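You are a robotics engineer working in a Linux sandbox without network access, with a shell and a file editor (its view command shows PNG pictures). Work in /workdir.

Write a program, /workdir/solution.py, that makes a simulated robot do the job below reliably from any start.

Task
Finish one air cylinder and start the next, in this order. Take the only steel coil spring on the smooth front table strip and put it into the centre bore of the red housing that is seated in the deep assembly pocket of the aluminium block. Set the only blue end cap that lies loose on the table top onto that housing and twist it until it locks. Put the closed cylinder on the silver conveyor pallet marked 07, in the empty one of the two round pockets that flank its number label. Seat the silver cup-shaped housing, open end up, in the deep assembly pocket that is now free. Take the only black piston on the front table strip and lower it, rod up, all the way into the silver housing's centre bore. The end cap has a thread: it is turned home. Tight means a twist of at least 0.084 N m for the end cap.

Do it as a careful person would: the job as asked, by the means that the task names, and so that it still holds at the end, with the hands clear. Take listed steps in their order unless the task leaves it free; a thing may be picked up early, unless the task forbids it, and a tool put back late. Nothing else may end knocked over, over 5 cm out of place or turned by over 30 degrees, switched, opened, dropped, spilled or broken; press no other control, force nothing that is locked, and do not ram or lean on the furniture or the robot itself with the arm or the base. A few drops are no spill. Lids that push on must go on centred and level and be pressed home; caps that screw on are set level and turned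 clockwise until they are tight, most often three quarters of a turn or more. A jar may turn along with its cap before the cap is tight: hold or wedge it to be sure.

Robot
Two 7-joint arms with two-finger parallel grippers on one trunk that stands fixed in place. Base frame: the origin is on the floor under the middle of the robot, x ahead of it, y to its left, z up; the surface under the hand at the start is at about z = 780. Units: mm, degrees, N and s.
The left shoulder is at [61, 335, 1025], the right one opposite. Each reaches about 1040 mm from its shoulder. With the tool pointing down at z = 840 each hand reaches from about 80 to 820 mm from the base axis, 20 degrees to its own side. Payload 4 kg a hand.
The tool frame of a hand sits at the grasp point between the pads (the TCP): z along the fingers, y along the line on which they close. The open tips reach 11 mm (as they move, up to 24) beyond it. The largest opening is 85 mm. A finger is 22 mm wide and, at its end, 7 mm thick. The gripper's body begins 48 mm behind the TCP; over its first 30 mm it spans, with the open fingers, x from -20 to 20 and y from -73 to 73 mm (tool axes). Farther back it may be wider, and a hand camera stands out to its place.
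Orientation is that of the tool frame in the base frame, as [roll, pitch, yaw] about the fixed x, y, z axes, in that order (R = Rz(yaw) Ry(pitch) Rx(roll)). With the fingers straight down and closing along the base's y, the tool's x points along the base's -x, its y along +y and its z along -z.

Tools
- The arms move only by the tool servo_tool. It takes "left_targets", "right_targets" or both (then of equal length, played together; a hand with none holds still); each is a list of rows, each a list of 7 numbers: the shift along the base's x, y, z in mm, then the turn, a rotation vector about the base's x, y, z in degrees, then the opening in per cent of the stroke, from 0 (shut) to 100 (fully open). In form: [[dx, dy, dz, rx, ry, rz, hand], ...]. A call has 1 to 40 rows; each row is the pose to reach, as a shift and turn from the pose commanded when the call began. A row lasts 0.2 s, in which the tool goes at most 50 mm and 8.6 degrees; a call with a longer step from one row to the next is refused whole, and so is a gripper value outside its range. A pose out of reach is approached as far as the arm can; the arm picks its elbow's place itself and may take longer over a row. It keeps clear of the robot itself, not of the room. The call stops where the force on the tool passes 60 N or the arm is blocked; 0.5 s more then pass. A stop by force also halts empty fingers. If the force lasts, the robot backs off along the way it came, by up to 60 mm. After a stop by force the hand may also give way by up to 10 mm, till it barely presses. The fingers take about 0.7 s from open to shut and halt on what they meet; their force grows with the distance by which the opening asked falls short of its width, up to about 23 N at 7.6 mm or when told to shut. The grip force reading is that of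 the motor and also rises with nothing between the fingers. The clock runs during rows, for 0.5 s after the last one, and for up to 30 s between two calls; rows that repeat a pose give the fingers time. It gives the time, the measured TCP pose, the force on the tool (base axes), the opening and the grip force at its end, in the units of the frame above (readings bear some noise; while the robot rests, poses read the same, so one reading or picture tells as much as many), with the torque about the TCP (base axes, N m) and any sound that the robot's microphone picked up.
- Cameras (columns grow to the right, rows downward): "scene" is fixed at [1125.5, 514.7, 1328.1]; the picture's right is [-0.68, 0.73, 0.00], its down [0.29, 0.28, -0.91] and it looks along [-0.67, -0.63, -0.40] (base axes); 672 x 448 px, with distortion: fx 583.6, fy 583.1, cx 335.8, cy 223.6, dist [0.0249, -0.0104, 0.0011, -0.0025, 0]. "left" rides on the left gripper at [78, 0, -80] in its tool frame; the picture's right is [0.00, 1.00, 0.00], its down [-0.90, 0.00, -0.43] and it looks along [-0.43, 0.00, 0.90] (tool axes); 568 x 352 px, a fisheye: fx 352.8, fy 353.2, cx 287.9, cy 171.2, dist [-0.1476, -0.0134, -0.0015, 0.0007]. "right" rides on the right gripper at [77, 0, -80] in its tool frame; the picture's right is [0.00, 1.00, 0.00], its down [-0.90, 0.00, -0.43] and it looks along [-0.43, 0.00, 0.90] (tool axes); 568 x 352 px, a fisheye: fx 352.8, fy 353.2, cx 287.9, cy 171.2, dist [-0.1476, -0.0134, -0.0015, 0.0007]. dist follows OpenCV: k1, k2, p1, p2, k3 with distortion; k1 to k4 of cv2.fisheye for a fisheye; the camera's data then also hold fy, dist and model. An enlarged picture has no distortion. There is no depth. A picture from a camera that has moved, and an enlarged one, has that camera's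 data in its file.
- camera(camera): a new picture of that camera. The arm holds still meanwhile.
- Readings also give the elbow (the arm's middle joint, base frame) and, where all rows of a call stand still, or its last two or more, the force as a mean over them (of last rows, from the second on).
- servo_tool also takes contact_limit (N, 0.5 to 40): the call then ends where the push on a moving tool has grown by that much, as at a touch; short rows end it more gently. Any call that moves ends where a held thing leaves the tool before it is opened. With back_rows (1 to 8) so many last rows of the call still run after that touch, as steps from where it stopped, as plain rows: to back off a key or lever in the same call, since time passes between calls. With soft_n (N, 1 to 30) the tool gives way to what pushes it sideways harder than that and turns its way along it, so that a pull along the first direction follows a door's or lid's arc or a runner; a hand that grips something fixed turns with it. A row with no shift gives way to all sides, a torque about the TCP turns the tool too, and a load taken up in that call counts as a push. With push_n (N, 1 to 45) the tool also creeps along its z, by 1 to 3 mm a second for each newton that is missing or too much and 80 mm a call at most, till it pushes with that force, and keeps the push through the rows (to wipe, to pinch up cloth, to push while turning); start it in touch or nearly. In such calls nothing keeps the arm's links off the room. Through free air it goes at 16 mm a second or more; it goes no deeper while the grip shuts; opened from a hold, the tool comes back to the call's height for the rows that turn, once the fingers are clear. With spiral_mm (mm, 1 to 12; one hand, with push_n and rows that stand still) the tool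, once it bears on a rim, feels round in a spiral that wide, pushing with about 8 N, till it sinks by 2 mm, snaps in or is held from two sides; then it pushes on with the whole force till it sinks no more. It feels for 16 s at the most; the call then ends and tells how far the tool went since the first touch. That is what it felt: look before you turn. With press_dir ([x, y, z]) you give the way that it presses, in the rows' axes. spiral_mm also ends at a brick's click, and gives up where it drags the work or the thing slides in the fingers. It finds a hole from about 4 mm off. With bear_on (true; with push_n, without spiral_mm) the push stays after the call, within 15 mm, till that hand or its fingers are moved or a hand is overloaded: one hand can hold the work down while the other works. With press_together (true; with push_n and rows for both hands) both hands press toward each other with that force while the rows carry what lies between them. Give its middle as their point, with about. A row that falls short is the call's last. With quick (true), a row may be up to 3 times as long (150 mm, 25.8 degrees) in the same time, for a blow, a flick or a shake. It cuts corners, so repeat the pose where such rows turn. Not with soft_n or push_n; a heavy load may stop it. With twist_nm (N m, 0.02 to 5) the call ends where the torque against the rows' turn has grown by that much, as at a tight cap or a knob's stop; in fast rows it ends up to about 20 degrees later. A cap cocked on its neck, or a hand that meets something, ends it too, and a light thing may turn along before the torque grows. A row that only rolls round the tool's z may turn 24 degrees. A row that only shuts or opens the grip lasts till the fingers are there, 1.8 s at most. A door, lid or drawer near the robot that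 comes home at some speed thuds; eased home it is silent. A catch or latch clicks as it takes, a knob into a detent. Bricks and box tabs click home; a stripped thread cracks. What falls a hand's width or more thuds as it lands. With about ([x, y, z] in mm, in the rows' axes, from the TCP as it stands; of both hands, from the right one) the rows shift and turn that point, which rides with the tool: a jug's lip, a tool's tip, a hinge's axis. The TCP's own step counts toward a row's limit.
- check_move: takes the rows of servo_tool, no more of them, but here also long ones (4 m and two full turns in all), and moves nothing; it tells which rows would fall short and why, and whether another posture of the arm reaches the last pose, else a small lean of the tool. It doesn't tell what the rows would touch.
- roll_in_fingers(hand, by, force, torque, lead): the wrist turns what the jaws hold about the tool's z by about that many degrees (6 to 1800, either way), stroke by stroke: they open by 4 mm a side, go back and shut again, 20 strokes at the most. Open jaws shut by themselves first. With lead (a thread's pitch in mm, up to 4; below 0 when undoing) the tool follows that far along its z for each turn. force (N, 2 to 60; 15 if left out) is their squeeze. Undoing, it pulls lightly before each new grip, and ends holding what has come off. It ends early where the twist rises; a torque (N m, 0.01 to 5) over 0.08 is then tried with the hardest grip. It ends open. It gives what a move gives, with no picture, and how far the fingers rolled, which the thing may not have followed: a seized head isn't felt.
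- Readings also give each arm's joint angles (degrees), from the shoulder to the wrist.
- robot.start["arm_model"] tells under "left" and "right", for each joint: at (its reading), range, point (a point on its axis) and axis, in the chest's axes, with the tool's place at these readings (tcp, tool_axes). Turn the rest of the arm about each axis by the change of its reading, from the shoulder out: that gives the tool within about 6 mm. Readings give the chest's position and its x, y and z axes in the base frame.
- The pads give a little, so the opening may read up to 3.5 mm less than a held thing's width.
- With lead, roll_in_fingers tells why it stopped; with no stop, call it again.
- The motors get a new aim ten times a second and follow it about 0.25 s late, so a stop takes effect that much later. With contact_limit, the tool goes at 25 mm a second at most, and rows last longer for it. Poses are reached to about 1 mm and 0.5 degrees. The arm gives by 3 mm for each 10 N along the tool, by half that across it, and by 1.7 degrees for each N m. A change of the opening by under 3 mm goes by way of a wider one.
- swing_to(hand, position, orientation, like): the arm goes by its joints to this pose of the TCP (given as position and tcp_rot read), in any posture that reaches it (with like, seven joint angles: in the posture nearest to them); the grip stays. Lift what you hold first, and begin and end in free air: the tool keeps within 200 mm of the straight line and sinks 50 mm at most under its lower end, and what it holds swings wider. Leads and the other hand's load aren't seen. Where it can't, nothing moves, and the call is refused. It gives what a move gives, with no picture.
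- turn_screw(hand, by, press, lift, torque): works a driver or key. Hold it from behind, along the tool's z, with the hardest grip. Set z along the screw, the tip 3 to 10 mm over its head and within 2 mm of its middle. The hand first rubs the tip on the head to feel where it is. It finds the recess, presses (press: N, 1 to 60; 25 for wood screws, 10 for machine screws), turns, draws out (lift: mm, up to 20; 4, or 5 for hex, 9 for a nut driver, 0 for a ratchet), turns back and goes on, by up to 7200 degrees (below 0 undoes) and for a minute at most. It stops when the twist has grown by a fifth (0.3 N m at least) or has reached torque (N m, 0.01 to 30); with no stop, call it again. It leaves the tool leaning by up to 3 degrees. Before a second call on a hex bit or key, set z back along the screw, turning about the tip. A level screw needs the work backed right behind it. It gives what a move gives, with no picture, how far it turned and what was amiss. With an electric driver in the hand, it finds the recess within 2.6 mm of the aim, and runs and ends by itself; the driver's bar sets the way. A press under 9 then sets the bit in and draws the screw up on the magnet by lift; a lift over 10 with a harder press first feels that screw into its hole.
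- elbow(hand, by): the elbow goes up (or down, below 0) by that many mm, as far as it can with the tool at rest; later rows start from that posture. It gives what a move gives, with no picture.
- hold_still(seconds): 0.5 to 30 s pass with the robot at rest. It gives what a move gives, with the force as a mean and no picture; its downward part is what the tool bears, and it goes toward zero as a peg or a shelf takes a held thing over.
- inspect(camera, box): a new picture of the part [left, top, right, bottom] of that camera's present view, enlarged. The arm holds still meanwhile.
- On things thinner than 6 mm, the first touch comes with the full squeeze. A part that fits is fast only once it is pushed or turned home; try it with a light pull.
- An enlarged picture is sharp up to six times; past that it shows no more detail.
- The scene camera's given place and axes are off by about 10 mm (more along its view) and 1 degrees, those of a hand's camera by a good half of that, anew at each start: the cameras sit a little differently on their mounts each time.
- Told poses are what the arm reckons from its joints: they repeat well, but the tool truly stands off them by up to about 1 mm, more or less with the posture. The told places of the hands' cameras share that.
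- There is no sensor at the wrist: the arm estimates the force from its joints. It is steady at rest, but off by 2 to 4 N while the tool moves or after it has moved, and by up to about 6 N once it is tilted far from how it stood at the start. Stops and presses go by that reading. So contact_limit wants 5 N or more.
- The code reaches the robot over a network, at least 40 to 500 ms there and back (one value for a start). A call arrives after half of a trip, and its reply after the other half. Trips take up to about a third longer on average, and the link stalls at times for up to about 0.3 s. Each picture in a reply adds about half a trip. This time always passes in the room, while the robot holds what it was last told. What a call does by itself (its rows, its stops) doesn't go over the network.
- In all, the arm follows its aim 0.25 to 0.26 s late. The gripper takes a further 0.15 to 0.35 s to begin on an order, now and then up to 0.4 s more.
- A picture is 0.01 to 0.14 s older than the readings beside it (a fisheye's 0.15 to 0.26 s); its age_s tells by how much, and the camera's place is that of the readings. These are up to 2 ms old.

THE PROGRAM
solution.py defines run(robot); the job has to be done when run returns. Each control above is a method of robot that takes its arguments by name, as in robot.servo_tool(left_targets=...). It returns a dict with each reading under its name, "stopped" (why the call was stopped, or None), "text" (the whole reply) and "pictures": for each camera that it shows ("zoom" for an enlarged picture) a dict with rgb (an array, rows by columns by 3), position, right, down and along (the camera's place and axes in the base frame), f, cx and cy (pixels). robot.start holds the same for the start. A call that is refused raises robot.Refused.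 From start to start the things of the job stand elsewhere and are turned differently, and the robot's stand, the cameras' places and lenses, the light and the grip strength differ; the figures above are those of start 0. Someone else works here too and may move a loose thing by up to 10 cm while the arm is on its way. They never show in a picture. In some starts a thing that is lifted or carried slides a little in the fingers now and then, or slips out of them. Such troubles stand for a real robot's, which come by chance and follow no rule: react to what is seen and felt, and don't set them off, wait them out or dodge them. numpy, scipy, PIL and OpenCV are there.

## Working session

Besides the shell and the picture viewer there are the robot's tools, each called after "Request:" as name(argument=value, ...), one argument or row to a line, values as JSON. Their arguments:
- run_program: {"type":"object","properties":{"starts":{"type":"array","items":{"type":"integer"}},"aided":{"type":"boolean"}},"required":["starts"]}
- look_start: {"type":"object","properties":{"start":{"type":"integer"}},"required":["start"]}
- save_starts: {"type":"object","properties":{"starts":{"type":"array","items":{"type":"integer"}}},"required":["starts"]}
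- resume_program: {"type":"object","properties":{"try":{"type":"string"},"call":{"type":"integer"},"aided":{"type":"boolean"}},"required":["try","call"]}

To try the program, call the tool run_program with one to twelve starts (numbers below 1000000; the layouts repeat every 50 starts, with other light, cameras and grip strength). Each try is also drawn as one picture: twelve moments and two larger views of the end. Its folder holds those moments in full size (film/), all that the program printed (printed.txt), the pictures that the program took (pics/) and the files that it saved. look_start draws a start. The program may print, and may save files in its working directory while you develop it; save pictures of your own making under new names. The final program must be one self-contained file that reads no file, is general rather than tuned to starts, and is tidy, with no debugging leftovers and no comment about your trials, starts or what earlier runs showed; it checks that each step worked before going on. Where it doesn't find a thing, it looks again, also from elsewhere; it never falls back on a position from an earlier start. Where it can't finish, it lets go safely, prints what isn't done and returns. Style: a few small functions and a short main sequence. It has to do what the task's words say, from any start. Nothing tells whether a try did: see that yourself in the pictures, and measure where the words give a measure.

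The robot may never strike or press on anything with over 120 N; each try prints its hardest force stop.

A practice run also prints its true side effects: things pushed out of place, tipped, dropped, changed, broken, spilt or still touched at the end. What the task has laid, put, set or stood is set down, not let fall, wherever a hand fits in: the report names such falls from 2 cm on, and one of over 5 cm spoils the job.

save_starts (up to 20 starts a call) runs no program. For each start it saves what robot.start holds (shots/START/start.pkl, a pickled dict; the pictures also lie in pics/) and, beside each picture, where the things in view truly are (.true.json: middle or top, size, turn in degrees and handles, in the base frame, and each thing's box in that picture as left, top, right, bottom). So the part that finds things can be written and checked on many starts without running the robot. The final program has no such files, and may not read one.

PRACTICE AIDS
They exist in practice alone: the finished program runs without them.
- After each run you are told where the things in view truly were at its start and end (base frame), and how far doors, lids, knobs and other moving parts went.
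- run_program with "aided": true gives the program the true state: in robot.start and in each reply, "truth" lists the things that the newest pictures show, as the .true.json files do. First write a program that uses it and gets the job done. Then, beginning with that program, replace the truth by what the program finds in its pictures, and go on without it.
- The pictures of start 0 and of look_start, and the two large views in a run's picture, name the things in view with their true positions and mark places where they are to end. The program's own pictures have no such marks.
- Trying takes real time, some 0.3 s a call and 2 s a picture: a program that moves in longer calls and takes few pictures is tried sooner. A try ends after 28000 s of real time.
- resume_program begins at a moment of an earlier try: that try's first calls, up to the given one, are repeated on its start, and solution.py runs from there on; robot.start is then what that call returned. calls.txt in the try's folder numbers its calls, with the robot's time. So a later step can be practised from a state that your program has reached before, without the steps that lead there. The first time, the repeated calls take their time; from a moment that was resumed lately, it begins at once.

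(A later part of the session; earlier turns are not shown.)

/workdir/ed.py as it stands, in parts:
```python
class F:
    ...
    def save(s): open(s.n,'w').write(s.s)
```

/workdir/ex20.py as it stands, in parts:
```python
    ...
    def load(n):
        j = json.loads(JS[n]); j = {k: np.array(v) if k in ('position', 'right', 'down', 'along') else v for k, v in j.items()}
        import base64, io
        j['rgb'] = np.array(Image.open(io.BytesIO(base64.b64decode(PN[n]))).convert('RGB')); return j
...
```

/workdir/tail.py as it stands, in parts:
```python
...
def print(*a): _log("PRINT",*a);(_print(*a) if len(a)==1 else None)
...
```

Request:
run_program(
  starts=[30,31,32,33,34,35,36,37,38,39],
  aided=false,
)

```text
start 30: the program ran to its end; ended at 779 s after 522 calls; force stops 0; side effects: none; picture: runs/062_start30/film.png
truly, at the start (base frame, mm): coil spring middle [422.0, -69.0, 788.0], turned 133.0 degrees; housing in block top [794.0, -152.0, 810.0], turned -90.0 degrees; cylinder housing middle [794.0, -152.0, 819.0], turned -40.0 degrees; rear right pocket of pallet seven top [782.0, 213.0, 936.0], turned -90.0 degrees; cylinder housing middle [423.0, -153.0, 792.0], turned -64.0 degrees; deep assembly pocket top [794.0, -152.0, 807.0], turned -90.0 degrees; piston middle [425.0, -212.0, 790.0], turned -21.0 degrees; housing silver top [423.0, -153.0, 783.0], turned -175.0 degrees; cylinder housing middle [663.0, 213.0, 948.0], turned -35.0 degrees; conveyor pallet middle [715.0, 246.0, 922.0], turned -90.0 degrees; relay middle [542.0, -473.0, 791.0], turned -87.0 degrees; circuit board middle [555.0, -510.0, 783.0], turned -87.0 degrees; three-pole terminal block middle [574.0, -512.0, 791.0], turned -87.0 degrees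; capacitor middle [542.0, -548.0, 796.0], turned -87.0 degrees
truly, at the end (base frame, mm): housing in block top [782.0, 214.0, 939.0], turned 62.0 degrees; cylinder housing middle [782.0, 214.0, 948.0], turned 112.0 degrees; rear right pocket of pallet seven top [782.0, 213.0, 936.0], turned -90.0 degrees; cylinder housing middle [794.0, -152.0, 819.0], turned -34.0 degrees; deep assembly pocket top [794.0, -152.0, 807.0], turned -90.0 degrees; piston middle [794.0, -152.0, 820.0], turned 21.0 degrees; housing silver top [794.0, -152.0, 810.0], turned -145.0 degrees; relay middle [542.0, -473.0, 791.0], turned -87.0 degrees; cylinder housing middle [663.0, 213.0, 948.0], turned -35.0 degrees; three-pole terminal block middle [574.0, -512.0, 791.0], turned -87.0 degrees; capacitor middle [542.0, -548.0, 796.0], turned -87.0 degrees; circuit board middle [555.0, -510.0, 783.0], turned -87.0 degrees; conveyor pallet middle [715.0, 246.0, 922.0], turned -90.0 degrees; two-pole terminal block middle [580.0, -603.0, 787.0], turned -65.0 degrees; duct cover middle [747.0, -425.0, 809.0], turned -90.0 degrees; end cap middle [782.0, 214.0, 961.0], turned 25.0 degrees
truly, parts that move: conveyor clamp knob turns from 0 (shut) to 360 (open) degrees: 0 at the start, 0 to 0 on the way, 0 at the end; spring slide slides from 0 (shut) to 80 (open) mm: 0 at the start, 0 to 0 on the way, 0 at the end; plate clamp knob turns from 0 (shut) to 360 (open) degrees: 0 at the start, 0 to 0 on the way, 0 at the end; outer left cupboard door turns from 0 (shut) to 100 (open) degrees: 0 at the start, 0 to 0 on the way, 0 at the end

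start 31: the program ran to its end; ended at 896 s after 507 calls; force stops 0; side effects: none; picture: runs/062_start31/film.png
truly, at the start (base frame, mm): coil spring middle [405.0, 0.0, 788.0], turned -88.0 degrees; housing in block top [794.0, -102.0, 810.0], turned -90.0 degrees; cylinder housing middle [794.0, -102.0, 819.0], turned -40.0 degrees; rear right pocket of pallet seven top [782.0, 263.0, 936.0], turned -90.0 degrees; cylinder housing middle [420.0, -118.0, 792.0], turned -90.0 degrees; deep assembly pocket top [794.0, -102.0, 807.0], turned -90.0 degrees; piston middle [420.0, -218.0, 790.0], turned -90.0 degrees; housing silver top [420.0, -118.0, 783.0], turned 159.0 degrees; cylinder housing middle [663.0, 263.0, 948.0], turned -35.0 degrees; conveyor pallet middle [715.0, 296.0, 922.0], turned -90.0 degrees; relay middle [542.0, -423.0, 791.0], turned -87.0 degrees; end cap middle [687.0, -170.0, 784.0], turned -90.0 degrees
truly, at the end (base frame, mm): housing in block top [781.0, 263.0, 939.0], turned 54.0 degrees; cylinder housing middle [781.0, 263.0, 948.0], turned 104.0 degrees; rear right pocket of pallet seven top [781.0, 263.0, 936.0], turned -90.0 degrees; cylinder housing middle [794.0, -102.0, 819.0], turned -64.0 degrees; deep assembly pocket top [794.0, -102.0, 807.0], turned -90.0 degrees; piston middle [793.0, -101.0, 820.0], turned -47.0 degrees; housing silver top [794.0, -102.0, 810.0], turned -175.0 degrees; cylinder housing middle [662.0, 263.0, 948.0], turned -35.0 degrees; relay middle [542.0, -423.0, 791.0], turned -87.0 degrees; conveyor pallet middle [714.0, 296.0, 922.0], turned -90.0 degrees; capacitor middle [542.0, -498.0, 796.0], turned -87.0 degrees; three-pole terminal block middle [574.0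, -462.0, 791.0], turned -87.0 degrees; circuit board middle [555.0, -460.0, 783.0], turned -87.0 degrees; two-pole terminal block middle [580.0, -553.0, 787.0], turned -65.0 degrees; end cap middle [781.0, 263.0, 961.0], turned 6.0 degrees; duct cover middle [747.0, -374.0, 809.0], turned -90.0 degrees
truly, parts that move: conveyor clamp knob turns from 0 (shut) to 360 (open) degrees: 0 at the start, 0 to 0 on the way, 0 at the end; spring slide slides from 0 (shut) to 80 (open) mm: 0 at the start, 0 to 0 on the way, 0 at the end; plate clamp knob turns from 0 (shut) to 360 (open) degrees: 0 at the start, 0 to 0 on the way, 0 at the end; outer left cupboard door turns from 0 (shut) to 100 (open) degrees: 0 at the start, 0 to 0 on the way, 0 at the end

start 32: the program ran to its end; ended at 1173 s after 628 calls; force stops 0; side effects: none; picture: runs/062_start32/film.png
truly, at the start (base frame, mm): coil spring middle [417.0, -49.0, 788.0], turned 119.0 degrees; housing in block top [794.0, -152.0, 810.0], turned -90.0 degrees; cylinder housing middle [794.0, -152.0, 819.0], turned -40.0 degrees; rear right pocket of pallet seven top [782.0, 213.0, 936.0], turned -90.0 degrees; cylinder housing middle [402.0, -150.0, 792.0], turned -90.0 degrees; deep assembly pocket top [794.0, -152.0, 807.0], turned -90.0 degrees; piston middle [412.0, -238.0, 790.0], turned -24.0 degrees; housing silver top [402.0, -150.0, 783.0], turned 159.0 degrees; cylinder housing middle [663.0, 213.0, 948.0], turned -35.0 degrees; conveyor pallet middle [715.0, 246.0, 922.0], turned -90.0 degrees; relay middle [542.0, -473.0, 791.0], turned -87.0 degrees; circuit board middle [555.0, -510.0, 783.0], turned -87.0 degrees; three-pole terminal block middle [574.0, -512.0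, 791.0], turned -87.0 degrees; capacitor middle [542.0, -548.0, 796.0], turned -87.0 degrees; end cap middle [687.0, -220.0, 784.0], turned -90.0 degrees
truly, at the end (base frame, mm): housing in block top [782.0, 214.0, 939.0], turned 59.0 degrees; cylinder housing middle [782.0, 214.0, 948.0], turned 109.0 degrees; rear right pocket of pallet seven top [782.0, 213.0, 936.0], turned -90.0 degrees; cylinder housing middle [795.0, -152.0, 819.0], turned -81.0 degrees; deep assembly pocket top [794.0, -152.0, 807.0], turned -90.0 degrees; piston middle [794.0, -153.0, 820.0], turned 19.0 degrees; housing silver top [795.0, -152.0, 810.0], turned 168.0 degrees; relay middle [542.0, -473.0, 791.0], turned -87.0 degrees; cylinder housing middle [663.0, 213.0, 948.0], turned -35.0 degrees; three-pole terminal block middle [574.0, -512.0, 791.0], turned -87.0 degrees; capacitor middle [542.0, -548.0, 796.0], turned -87.0 degrees; circuit board middle [555.0, -510.0, 783.0], turned -87.0 degrees; conveyor pallet middle [715.0, 246.0, 922.0], turned -90.0 degrees; two-pole terminal block middle [580.0, -603.0, 787.0], turned -65.0 degrees; duct cover middle [747.0, -425.0, 809.0], turned -90.0 degrees; end cap middle [782.0, 214.0, 961.0], turned 23.0 degrees
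truly, parts that move: conveyor clamp knob turns from 0 (shut) to 360 (open) degrees: 0 at the start, 0 to 0 on the way, 0 at the end; spring slide slides from 0 (shut) to 80 (open) mm: 0 at the start, 0 to 0 on the way, 0 at the end; plate clamp knob turns from 0 (shut) to 360 (open) degrees: 0 at the start, 0 to 0 on the way, 0 at the end; outer left cupboard door turns from 0 (shut) to 100 (open) degrees: 0 at the start, 0 to 0 on the way, 0 at the end
Trying again: stopped in row 12 (right hand): the held thing left the tool.
Trying again: the fingers missed the silver housing.

start 33: the program ran to its end; ended at 1021 s after 570 calls; force stops 0; side effects: none; picture: runs/062_start33/film.png
truly, at the start (base frame, mm): coil spring middle [423.0, -37.0, 788.0], turned -28.0 degrees; housing in block top [794.0, -152.0, 810.0], turned -90.0 degrees; cylinder housing middle [794.0, -152.0, 819.0], turned -40.0 degrees; rear right pocket of pallet seven top [782.0, 213.0, 936.0], turned -90.0 degrees; cylinder housing middle [429.0, -149.0, 792.0], turned -170.0 degrees; deep assembly pocket top [794.0, -152.0, 807.0], turned -90.0 degrees; piston middle [420.0, -270.0, 790.0], turned -90.0 degrees; housing silver top [429.0, -149.0, 783.0], turned 79.0 degrees; cylinder housing middle [663.0, 213.0, 948.0], turned -35.0 degrees; conveyor pallet middle [715.0, 246.0, 922.0], turned -90.0 degrees
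truly, at the end (base frame, mm): housing in block top [782.0, 213.0, 939.0], turned 74.0 degrees; cylinder housing middle [782.0, 213.0, 948.0], turned 124.0 degrees; rear right pocket of pallet seven top [782.0, 213.0, 936.0], turned -90.0 degrees; cylinder housing middle [794.0, -153.0, 819.0], turned -137.0 degrees; deep assembly pocket top [794.0, -152.0, 807.0], turned -90.0 degrees; piston middle [794.0, -153.0, 820.0], turned -37.0 degrees; housing silver top [794.0, -153.0, 810.0], turned 112.0 degrees; relay middle [542.0, -473.0, 791.0], turned -87.0 degrees; three-pole terminal block middle [574.0, -512.0, 791.0], turned -87.0 degrees; capacitor middle [542.0, -548.0, 796.0], turned -87.0 degrees; circuit board middle [555.0, -510.0, 783.0], turned -87.0 degrees; conveyor pallet middle [715.0, 246.0, 922.0], turned -90.0 degrees; two-pole terminal block middle [580.0, -603.0, 787.0], turned -65.0 degrees; duct cover middle [747.0, -425.0, 809.0], turned -90.0 degrees; end cap middle [782.0, 213.0, 961.0], turned 37.0 degrees; plug-in relay middle [700.0, -644.0, 803.0], turned -90.0 degrees
truly, parts that move: conveyor clamp knob turns from 0 (shut) to 360 (open) degrees: 0 at the start, 0 to 0 on the way, 0 at the end; spring slide slides from 0 (shut) to 80 (open) mm: 0 at the start, 0 to 0 on the way, 0 at the end; plate clamp knob turns from 0 (shut) to 360 (open) degrees: 0 at the start, 0 to 0 on the way, 0 at the end; outer left cupboard door turns from 0 (shut) to 100 (open) degrees: 0 at the start, 0 to 0 on the way, 0 at the end
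Trying again: the fingers missed the silver housing.

start 34: the program ran to its end; ended at 986 s after 636 calls; force stops 0; side effects: none; picture: runs/062_start34/film.png
truly, at the start (base frame, mm): coil spring middle [405.0, -50.0, 788.0], turned -90.0 degrees; housing in block top [794.0, -152.0, 810.0], turned -90.0 degrees; cylinder housing middle [794.0, -152.0, 819.0], turned -40.0 degrees; rear right pocket of pallet seven top [782.0, 213.0, 936.0], turned -90.0 degrees; cylinder housing middle [405.0, -162.0, 792.0], turned 127.0 degrees; deep assembly pocket top [794.0, -152.0, 807.0], turned -90.0 degrees; piston middle [403.0, -215.0, 790.0], turned 149.0 degrees; housing silver top [405.0, -162.0, 783.0], turned 16.0 degrees; cylinder housing middle [663.0, 213.0, 948.0], turned -35.0 degrees; relay middle [542.0, -473.0, 791.0], turned -87.0 degrees
truly, at the end (base frame, mm): housing in block top [782.0, 213.0, 939.0], turned 67.0 degrees; cylinder housing middle [782.0, 213.0, 948.0], turned 117.0 degrees; rear right pocket of pallet seven top [782.0, 213.0, 936.0], turned -90.0 degrees; cylinder housing middle [794.0, -151.0, 819.0], turned -35.0 degrees; deep assembly pocket top [794.0, -152.0, 807.0], turned -90.0 degrees; piston middle [793.0, -152.0, 820.0], turned -165.0 degrees; housing silver top [794.0, -151.0, 810.0], turned -146.0 degrees; relay middle [542.0, -473.0, 791.0], turned -87.0 degrees; cylinder housing middle [663.0, 213.0, 948.0], turned -35.0 degrees; three-pole terminal block middle [574.0, -512.0, 791.0], turned -87.0 degrees; capacitor middle [542.0, -548.0, 796.0], turned -87.0 degrees; circuit board middle [555.0, -510.0, 783.0], turned -87.0 degrees; conveyor pallet middle [715.0, 246.0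, 922.0], turned -90.0 degrees; two-pole terminal block middle [580.0, -603.0, 787.0], turned -65.0 degrees; duct cover middle [747.0, -425.0, 809.0], turned -90.0 degrees; end cap middle [782.0, 213.0, 961.0], turned 31.0 degrees
truly, parts that move: conveyor clamp knob turns from 0 (shut) to 360 (open) degrees: 0 at the start, 0 to 0 on the way, 0 at the end; plate clamp knob turns from 0 (shut) to 360 (open) degrees: 0 at the start, 0 to 0 on the way, 0 at the end; spring slide slides from 0 (shut) to 80 (open) mm: 0 at the start, 0 to 0 on the way, 0 at the end; outer left cupboard door turns from 0 (shut) to 100 (open) degrees: 0 at the start, 0 to 0 on the way, 0 at the end

start 35: the program ran to its end; ended at 800 s after 501 calls; force stops 0; side effects: none; picture: runs/062_start35/film.png
truly, at the start (base frame, mm): coil spring middle [459.0, -63.0, 788.0], turned 48.0 degrees; housing in block top [844.0, -152.0, 810.0], turned -90.0 degrees; cylinder housing middle [844.0, -152.0, 819.0], turned -40.0 degrees; rear right pocket of pallet seven top [832.0, 213.0, 936.0], turned -90.0 degrees; cylinder housing middle [463.0, -132.0, 792.0], turned 59.0 degrees; deep assembly pocket top [844.0, -152.0, 807.0], turned -90.0 degrees; piston middle [450.0, -190.0, 790.0], turned 152.0 degrees; housing silver top [463.0, -132.0, 783.0], turned -52.0 degrees; cylinder housing middle [713.0, 213.0, 948.0], turned -35.0 degrees
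truly, at the end (base frame, mm): housing in block top [832.0, 212.0, 939.0], turned 63.0 degrees; cylinder housing middle [832.0, 212.0, 948.0], turned 113.0 degrees; rear right pocket of pallet seven top [832.0, 213.0, 936.0], turned -90.0 degrees; cylinder housing middle [845.0, -153.0, 819.0], turned 85.0 degrees; deep assembly pocket top [844.0, -152.0, 807.0], turned -90.0 degrees; piston middle [845.0, -153.0, 820.0], turned -166.0 degrees; housing silver top [845.0, -153.0, 810.0], turned -26.0 degrees; relay middle [592.0, -473.0, 791.0], turned -87.0 degrees; capacitor middle [592.0, -548.0, 796.0], turned -87.0 degrees; cylinder housing middle [713.0, 213.0, 948.0], turned -35.0 degrees; circuit board middle [605.0, -510.0, 783.0], turned -87.0 degrees; three-pole terminal block middle [624.0, -512.0, 791.0], turned -87.0 degrees; conveyor pallet middle [765.0, 246.0, 922.0], turned -90.0 degrees; two-pole terminal block middle [630.0, -603.0, 787.0], turned -65.0 degrees; duct cover middle [797.0, -425.0, 809.0], turned -90.0 degrees; end cap middle [832.0, 212.0, 961.0], turned 5.0 degrees
truly, parts that move: conveyor clamp knob turns from 0 (shut) to 360 (open) degrees: 0 at the start, 0 to 0 on the way, 0 at the end; plate clamp knob turns from 0 (shut) to 360 (open) degrees: 0 at the start, 0 to 0 on the way, 0 at the end; spring slide slides from 0 (shut) to 80 (open) mm: 0 at the start, 0 to 0 on the way, 0 at the end; outer left cupboard door turns from 0 (shut) to 100 (open) degrees: 0 at the start, 0 to 0 on the way, 0 at the end

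start 36: the program ran to its end; ended at 774 s after 520 calls; force stops 0; side effects: none; picture: runs/062_start36/film.png
truly, at the start (base frame, mm): coil spring middle [420.0, -50.0, 788.0], turned -90.0 degrees; housing in block top [794.0, -152.0, 810.0], turned -90.0 degrees; cylinder housing middle [794.0, -152.0, 819.0], turned -40.0 degrees; rear right pocket of pallet seven top [782.0, 213.0, 936.0], turned -90.0 degrees; cylinder housing middle [415.0, -160.0, 792.0], turned -63.0 degrees; deep assembly pocket top [794.0, -152.0, 807.0], turned -90.0 degrees; piston middle [416.0, -256.0, 790.0], turned -157.0 degrees; housing silver top [415.0, -160.0, 783.0], turned -174.0 degrees; cylinder housing middle [663.0, 213.0, 948.0], turned -35.0 degrees
truly, at the end (base frame, mm): cylinder housing middle [782.0, 214.0, 948.0], turned 112.0 degrees; rear right pocket of pallet seven top [782.0, 213.0, 936.0], turned -90.0 degrees; cylinder housing middle [794.0, -152.0, 819.0], turned -36.0 degrees; deep assembly pocket top [794.0, -152.0, 807.0], turned -90.0 degrees; piston middle [795.0, -151.0, 820.0], turned -97.0 degrees; housing silver top [794.0, -152.0, 810.0], turned -147.0 degrees; relay middle [542.0, -473.0, 791.0], turned -87.0 degrees; cylinder housing middle [663.0, 213.0, 948.0], turned -35.0 degrees; three-pole terminal block middle [574.0, -512.0, 791.0], turned -87.0 degrees; capacitor middle [542.0, -548.0, 796.0], turned -87.0 degrees; circuit board middle [555.0, -510.0, 783.0], turned -87.0 degrees; conveyor pallet middle [715.0, 246.0, 922.0], turned -90.0 degrees; two-pole terminal block middle [580.0, -603.0, 787.0], turned -65.0 degrees; duct cover middle [747.0, -424.0, 809.0], turned -90.0 degrees; end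 cap middle [782.0, 214.0, 961.0], turned 26.0 degrees; plug-in relay middle [700.0, -644.0, 803.0], turned -90.0 degrees
truly, parts that move: conveyor clamp knob turns from 0 (shut) to 360 (open) degrees: 0 at the start, 0 to 0 on the way, 0 at the end; spring slide slides from 0 (shut) to 80 (open) mm: 0 at the start, 0 to 0 on the way, 0 at the end; plate clamp knob turns from 0 (shut) to 360 (open) degrees: 0 at the start, 0 to 0 on the way, 0 at the end; outer left cupboard door turns from 0 (shut) to 100 (open) degrees: 0 at the start, 0 to 0 on the way, 0 at the end

start 37: the program ran to its end; ended at 918 s after 504 calls; force stops 0; side effects: none; picture: runs/062_start37/film.png
truly, at the start (base frame, mm): coil spring middle [418.0, -15.0, 788.0], turned -153.0 degrees; housing in block top [794.0, -102.0, 810.0], turned -90.0 degrees; cylinder housing middle [794.0, -102.0, 819.0], turned -40.0 degrees; rear right pocket of pallet seven top [782.0, 263.0, 936.0], turned -90.0 degrees; cylinder housing middle [420.0, -81.0, 792.0], turned -90.0 degrees; deep assembly pocket top [794.0, -102.0, 807.0], turned -90.0 degrees; piston middle [405.0, -189.0, 790.0], turned -99.0 degrees; housing silver top [420.0, -81.0, 783.0], turned 159.0 degrees; cylinder housing middle [663.0, 263.0, 948.0], turned -35.0 degrees
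truly, at the end (base frame, mm): housing in block top [781.0, 263.0, 939.0], turned 58.0 degrees; cylinder housing middle [781.0, 263.0, 948.0], turned 108.0 degrees; rear right pocket of pallet seven top [782.0, 263.0, 936.0], turned -90.0 degrees; cylinder housing middle [794.0, -103.0, 819.0], turned -67.0 degrees; deep assembly pocket top [794.0, -102.0, 807.0], turned -90.0 degrees; piston middle [795.0, -103.0, 820.0], turned -55.0 degrees; housing silver top [794.0, -103.0, 810.0], turned -178.0 degrees; cylinder housing middle [663.0, 263.0, 948.0], turned -35.0 degrees; relay middle [542.0, -423.0, 791.0], turned -87.0 degrees; conveyor pallet middle [715.0, 296.0, 922.0], turned -90.0 degrees; capacitor middle [542.0, -498.0, 796.0], turned -87.0 degrees; three-pole terminal block middle [574.0, -462.0, 791.0], turned -87.0 degrees; circuit board middle [555.0, -460.0, 783.0], turned -87.0 degrees; two-pole terminal block middle [580.0, -553.0, 787.0], turned -65.0 degrees; end cap middle [781.0, 263.0, 961.0], turned 8.0 degrees; duct cover middle [747.0, -375.0, 809.0], turned -90.0 degrees
truly, parts that move: conveyor clamp knob turns from 0 (shut) to 360 (open) degrees: 0 at the start, 0 to 0 on the way, 0 at the end; spring slide slides from 0 (shut) to 80 (open) mm: 0 at the start, 0 to 0 on the way, 0 at the end; plate clamp knob turns from 0 (shut) to 360 (open) degrees: 0 at the start, 0 to 0 on the way, 0 at the end; outer left cupboard door turns from 0 (shut) to 100 (open) degrees: 0 at the start, 0 to 0 on the way, 0 at the end

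start 38: the program ran to its end; ended at 805 s after 514 calls; force stops 0; side effects: none; picture: runs/062_start38/film.png
truly, at the start (base frame, mm): coil spring middle [405.0, -50.0, 788.0], turned -90.0 degrees; housing in block top [794.0, -152.0, 810.0], turned -90.0 degrees; cylinder housing middle [794.0, -152.0, 819.0], turned -40.0 degrees; rear right pocket of pallet seven top [782.0, 213.0, 936.0], turned -90.0 degrees; cylinder housing middle [406.0, -166.0, 792.0], turned -174.0 degrees; deep assembly pocket top [794.0, -152.0, 807.0], turned -90.0 degrees; piston middle [405.0, -250.0, 790.0], turned -90.0 degrees; housing silver top [406.0, -166.0, 783.0], turned 75.0 degrees; cylinder housing middle [663.0, 213.0, 948.0], turned -35.0 degrees; relay middle [542.0, -473.0, 791.0], turned -87.0 degrees; conveyor pallet middle [715.0, 246.0, 922.0], turned -90.0 degrees; end cap middle [687.0, -220.0, 784.0], turned -90.0 degrees
truly, at the end (base frame, mm): housing in block top [782.0, 213.0, 939.0], turned 61.0 degrees; cylinder housing middle [782.0, 213.0, 948.0], turned 111.0 degrees; rear right pocket of pallet seven top [781.0, 213.0, 936.0], turned -90.0 degrees; cylinder housing middle [795.0, -152.0, 819.0], turned -136.0 degrees; deep assembly pocket top [794.0, -152.0, 807.0], turned -90.0 degrees; piston middle [796.0, -152.0, 820.0], turned -14.0 degrees; housing silver top [795.0, -152.0, 810.0], turned 113.0 degrees; relay middle [542.0, -473.0, 791.0], turned -87.0 degrees; cylinder housing middle [662.0, 213.0, 948.0], turned -35.0 degrees; three-pole terminal block middle [574.0, -512.0, 791.0], turned -87.0 degrees; capacitor middle [542.0, -548.0, 796.0], turned -87.0 degrees; circuit board middle [555.0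, -510.0, 783.0], turned -87.0 degrees; conveyor pallet middle [715.0, 246.0, 922.0], turned -90.0 degrees; two-pole terminal block middle [580.0, -603.0, 787.0], turned -65.0 degrees; duct cover middle [747.0, -424.0, 809.0], turned -90.0 degrees; end cap middle [782.0, 213.0, 961.0], turned 25.0 degrees
truly, parts that move: conveyor clamp knob turns from 0 (shut) to 360 (open) degrees: 0 at the start, 0 to 0 on the way, 0 at the end; spring slide slides from 0 (shut) to 80 (open) mm: 0 at the start, 0 to 0 on the way, 0 at the end; plate clamp knob turns from 0 (shut) to 360 (open) degrees: 0 at the start, 0 to 0 on the way, 0 at the end; outer left cupboard door turns from 0 (shut) to 100 (open) degrees: 0 at the start, 0 to 0 on the way, 0 at the end

start 39: the program ran to its end; ended at 845 s after 567 calls; force stops 0; side effects: none; picture: runs/062_start39/film.png
truly, at the start (base frame, mm): coil spring middle [420.0, -15.0, 788.0], turned -90.0 degrees; housing in block top [794.0, -102.0, 810.0], turned -90.0 degrees; cylinder housing middle [794.0, -102.0, 819.0], turned -40.0 degrees; rear right pocket of pallet seven top [782.0, 263.0, 936.0], turned -90.0 degrees; cylinder housing middle [420.0, -115.0, 792.0], turned -90.0 degrees; deep assembly pocket top [794.0, -102.0, 807.0], turned -90.0 degrees; piston middle [419.0, -191.0, 790.0], turned 51.0 degrees; housing silver top [420.0, -115.0, 783.0], turned 159.0 degrees; cylinder housing middle [663.0, 263.0, 948.0], turned -35.0 degrees; relay middle [542.0, -423.0, 791.0], turned -87.0 degrees; circuit board middle [555.0, -460.0, 783.0], turned -87.0 degrees; three-pole terminal block middle [574.0, -462.0, 791.0], turned -87.0 degrees; capacitor middle [542.0, -498.0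, 796.0], turned -87.0 degrees
truly, at the end (base frame, mm): housing in block top [781.0, 263.0, 939.0], turned 60.0 degrees; cylinder housing middle [781.0, 263.0, 948.0], turned 110.0 degrees; rear right pocket of pallet seven top [782.0, 263.0, 936.0], turned -90.0 degrees; cylinder housing middle [795.0, -103.0, 819.0], turned -71.0 degrees; deep assembly pocket top [794.0, -102.0, 807.0], turned -90.0 degrees; piston middle [796.0, -103.0, 820.0], turned 88.0 degrees; housing silver top [795.0, -103.0, 810.0], turned 178.0 degrees; cylinder housing middle [663.0, 263.0, 948.0], turned -35.0 degrees; relay middle [542.0, -423.0, 791.0], turned -87.0 degrees; conveyor pallet middle [715.0, 296.0, 922.0], turned -90.0 degrees; capacitor middle [542.0, -498.0, 796.0], turned -87.0 degrees; three-pole terminal block middle [574.0, -462.0, 791.0], turned -87.0 degrees; circuit board middle [555.0, -460.0, 783.0], turned -87.0 degrees; two-pole terminal block middle [580.0, -553.0, 787.0], turned -65.0 degrees; end cap middle [781.0, 263.0, 961.0], turned 12.0 degrees; duct cover middle [747.0, -375.0, 809.0], turned -90.0 degrees
truly, parts that move: conveyor clamp knob turns from 0 (shut) to 360 (open) degrees: 0 at the start, 0 to 0 on the way, 0 at the end; spring slide slides from 0 (shut) to 80 (open) mm: 0 at the start, 0 to 0 on the way, 0 at the end; plate clamp knob turns from 0 (shut) to 360 (open) degrees: 0 at the start, 0 to 0 on the way, 0 at the end; outer left cupboard door turns from 0 (shut) to 100 (open) degrees: 0 at the start, 0 to 0 on the way, 0 at the end
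Trying again: the fingers missed the silver housing.
```

```bash
cd /workdir && python - <<'E'
from PIL import Image, ImageDraw
import glob,json,numpy as np
S=150
W=Image.new('RGB',(S*10,S*3))
for i,s in enumerate(range(30,40)):
    d=f'runs/062_start{s}/'
    fs=sorted(glob.glob(d+'pics/*_zoom.png'))
    def share(f):
        a=np.array(Image.open(f).convert('RGB').resize((64,64))).astype(int)
        return ((a[...,0]-a[...,1])>50).mean(),((a[...,2]-a[...,0])>60).mean()
    sh=[share(f) for f in fs];pos=[json.load(open(f[:-3]+'json'))['position'] for f in fs]
    red=[f for f,x,p in zip(fs,sh,pos) if x[0]>0.12 and p[1]<50][-1]
    blue=[f for f,x,p in zip(fs,sh,pos) if x[1]>0.2 and p[1]>100][-1]
    for j,f in enumerate((red,blue,fs[-1])):
        m=Image.open(f).convert('RGB').resize((S,S),Image.LANCZOS);ImageDraw.Draw(m).text((2,2),f'{s} {f[-12:-9]}',fill='yellow');W.paste(m,(S*i,S*j))
    c=[l.split()[-1] for l in open(d+'calls.txt') if l.split()[0].isdigit()]
    runs=[];n=0
    for k,x in enumerate(c):
        if x=='servo_tool': n+=1
        else:
            if n>12: runs.append((k-n,n))
            n=0
    print(s,'long servo runs',runs,'wide pictures',c.count('camera'))
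W.save('pics/m062.png')
E
cmp main.py solution.py && cmp solution.py runs/062_start30/solution.py && echo same
```

```text
30 long servo runs [(175, 146)] wide pictures 61
31 long servo runs [(171, 145)] wide pictures 60
32 long servo runs [(171, 148)] wide pictures 80
33 long servo runs [(175, 148)] wide pictures 70
34 long servo runs [(175, 148), (497, 16)] wide pictures 80
35 long servo runs [(169, 148)] wide pictures 60
36 long servo runs [(172, 148), (497, 14)] wide pictures 60
37 long servo runs [(171, 148)] wide pictures 60
38 long servo runs [(171, 148)] wide pictures 60
39 long servo runs [(174, 147)] wide pictures 70
same
```

View /workdir/pics/m062.png

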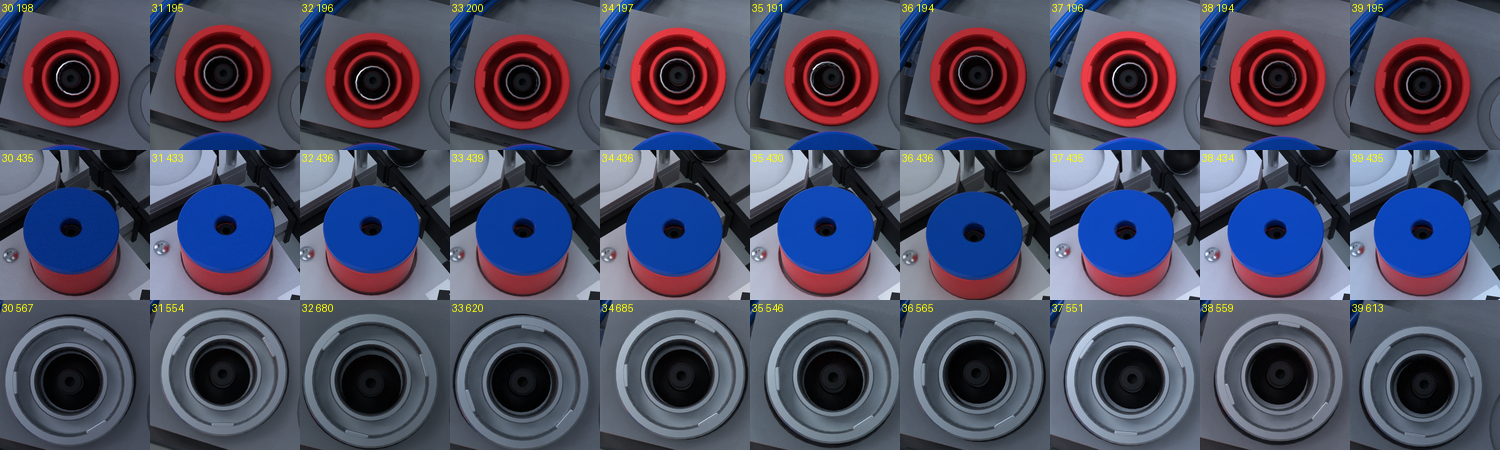

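View /workdir/runs/062_start32/film.png

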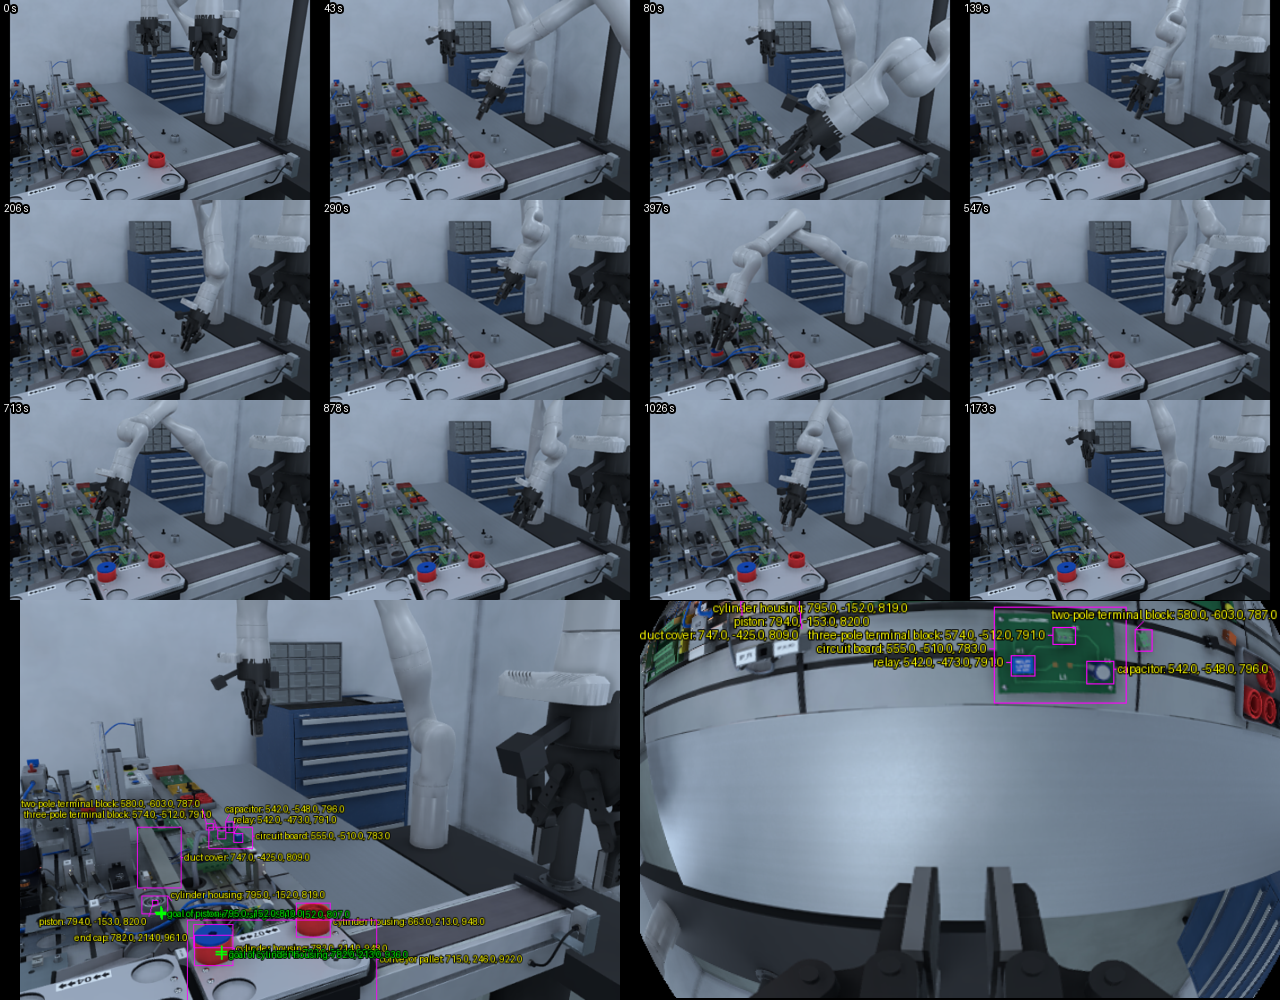

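```bash
cd /workdir && python - <<'E'
from PIL import Image, ImageDraw
import glob,json
fs=[f for f in sorted(glob.glob('runs/062_start34/pics/*_zoom.png')) if int(f[-12:-9])>515]
S=170;n=9
W=Image.new('RGB',(S*n,S*((len(fs)+n-1)//n)))
for i,f in enumerate(fs):
    p=json.load(open(f[:-3]+'json'))['position']
    m=Image.open(f).convert('RGB').resize((S,S),Image.LANCZOS);ImageDraw.Draw(m).text((2,2),f'{f[-12:-9]} {p[0]:.0f},{p[1]:.0f}',fill='yellow');W.paste(m,(S*(i%n),S*(i//n)))
W.save('pics/m062b.png')
E
```

```text
(no output)
```

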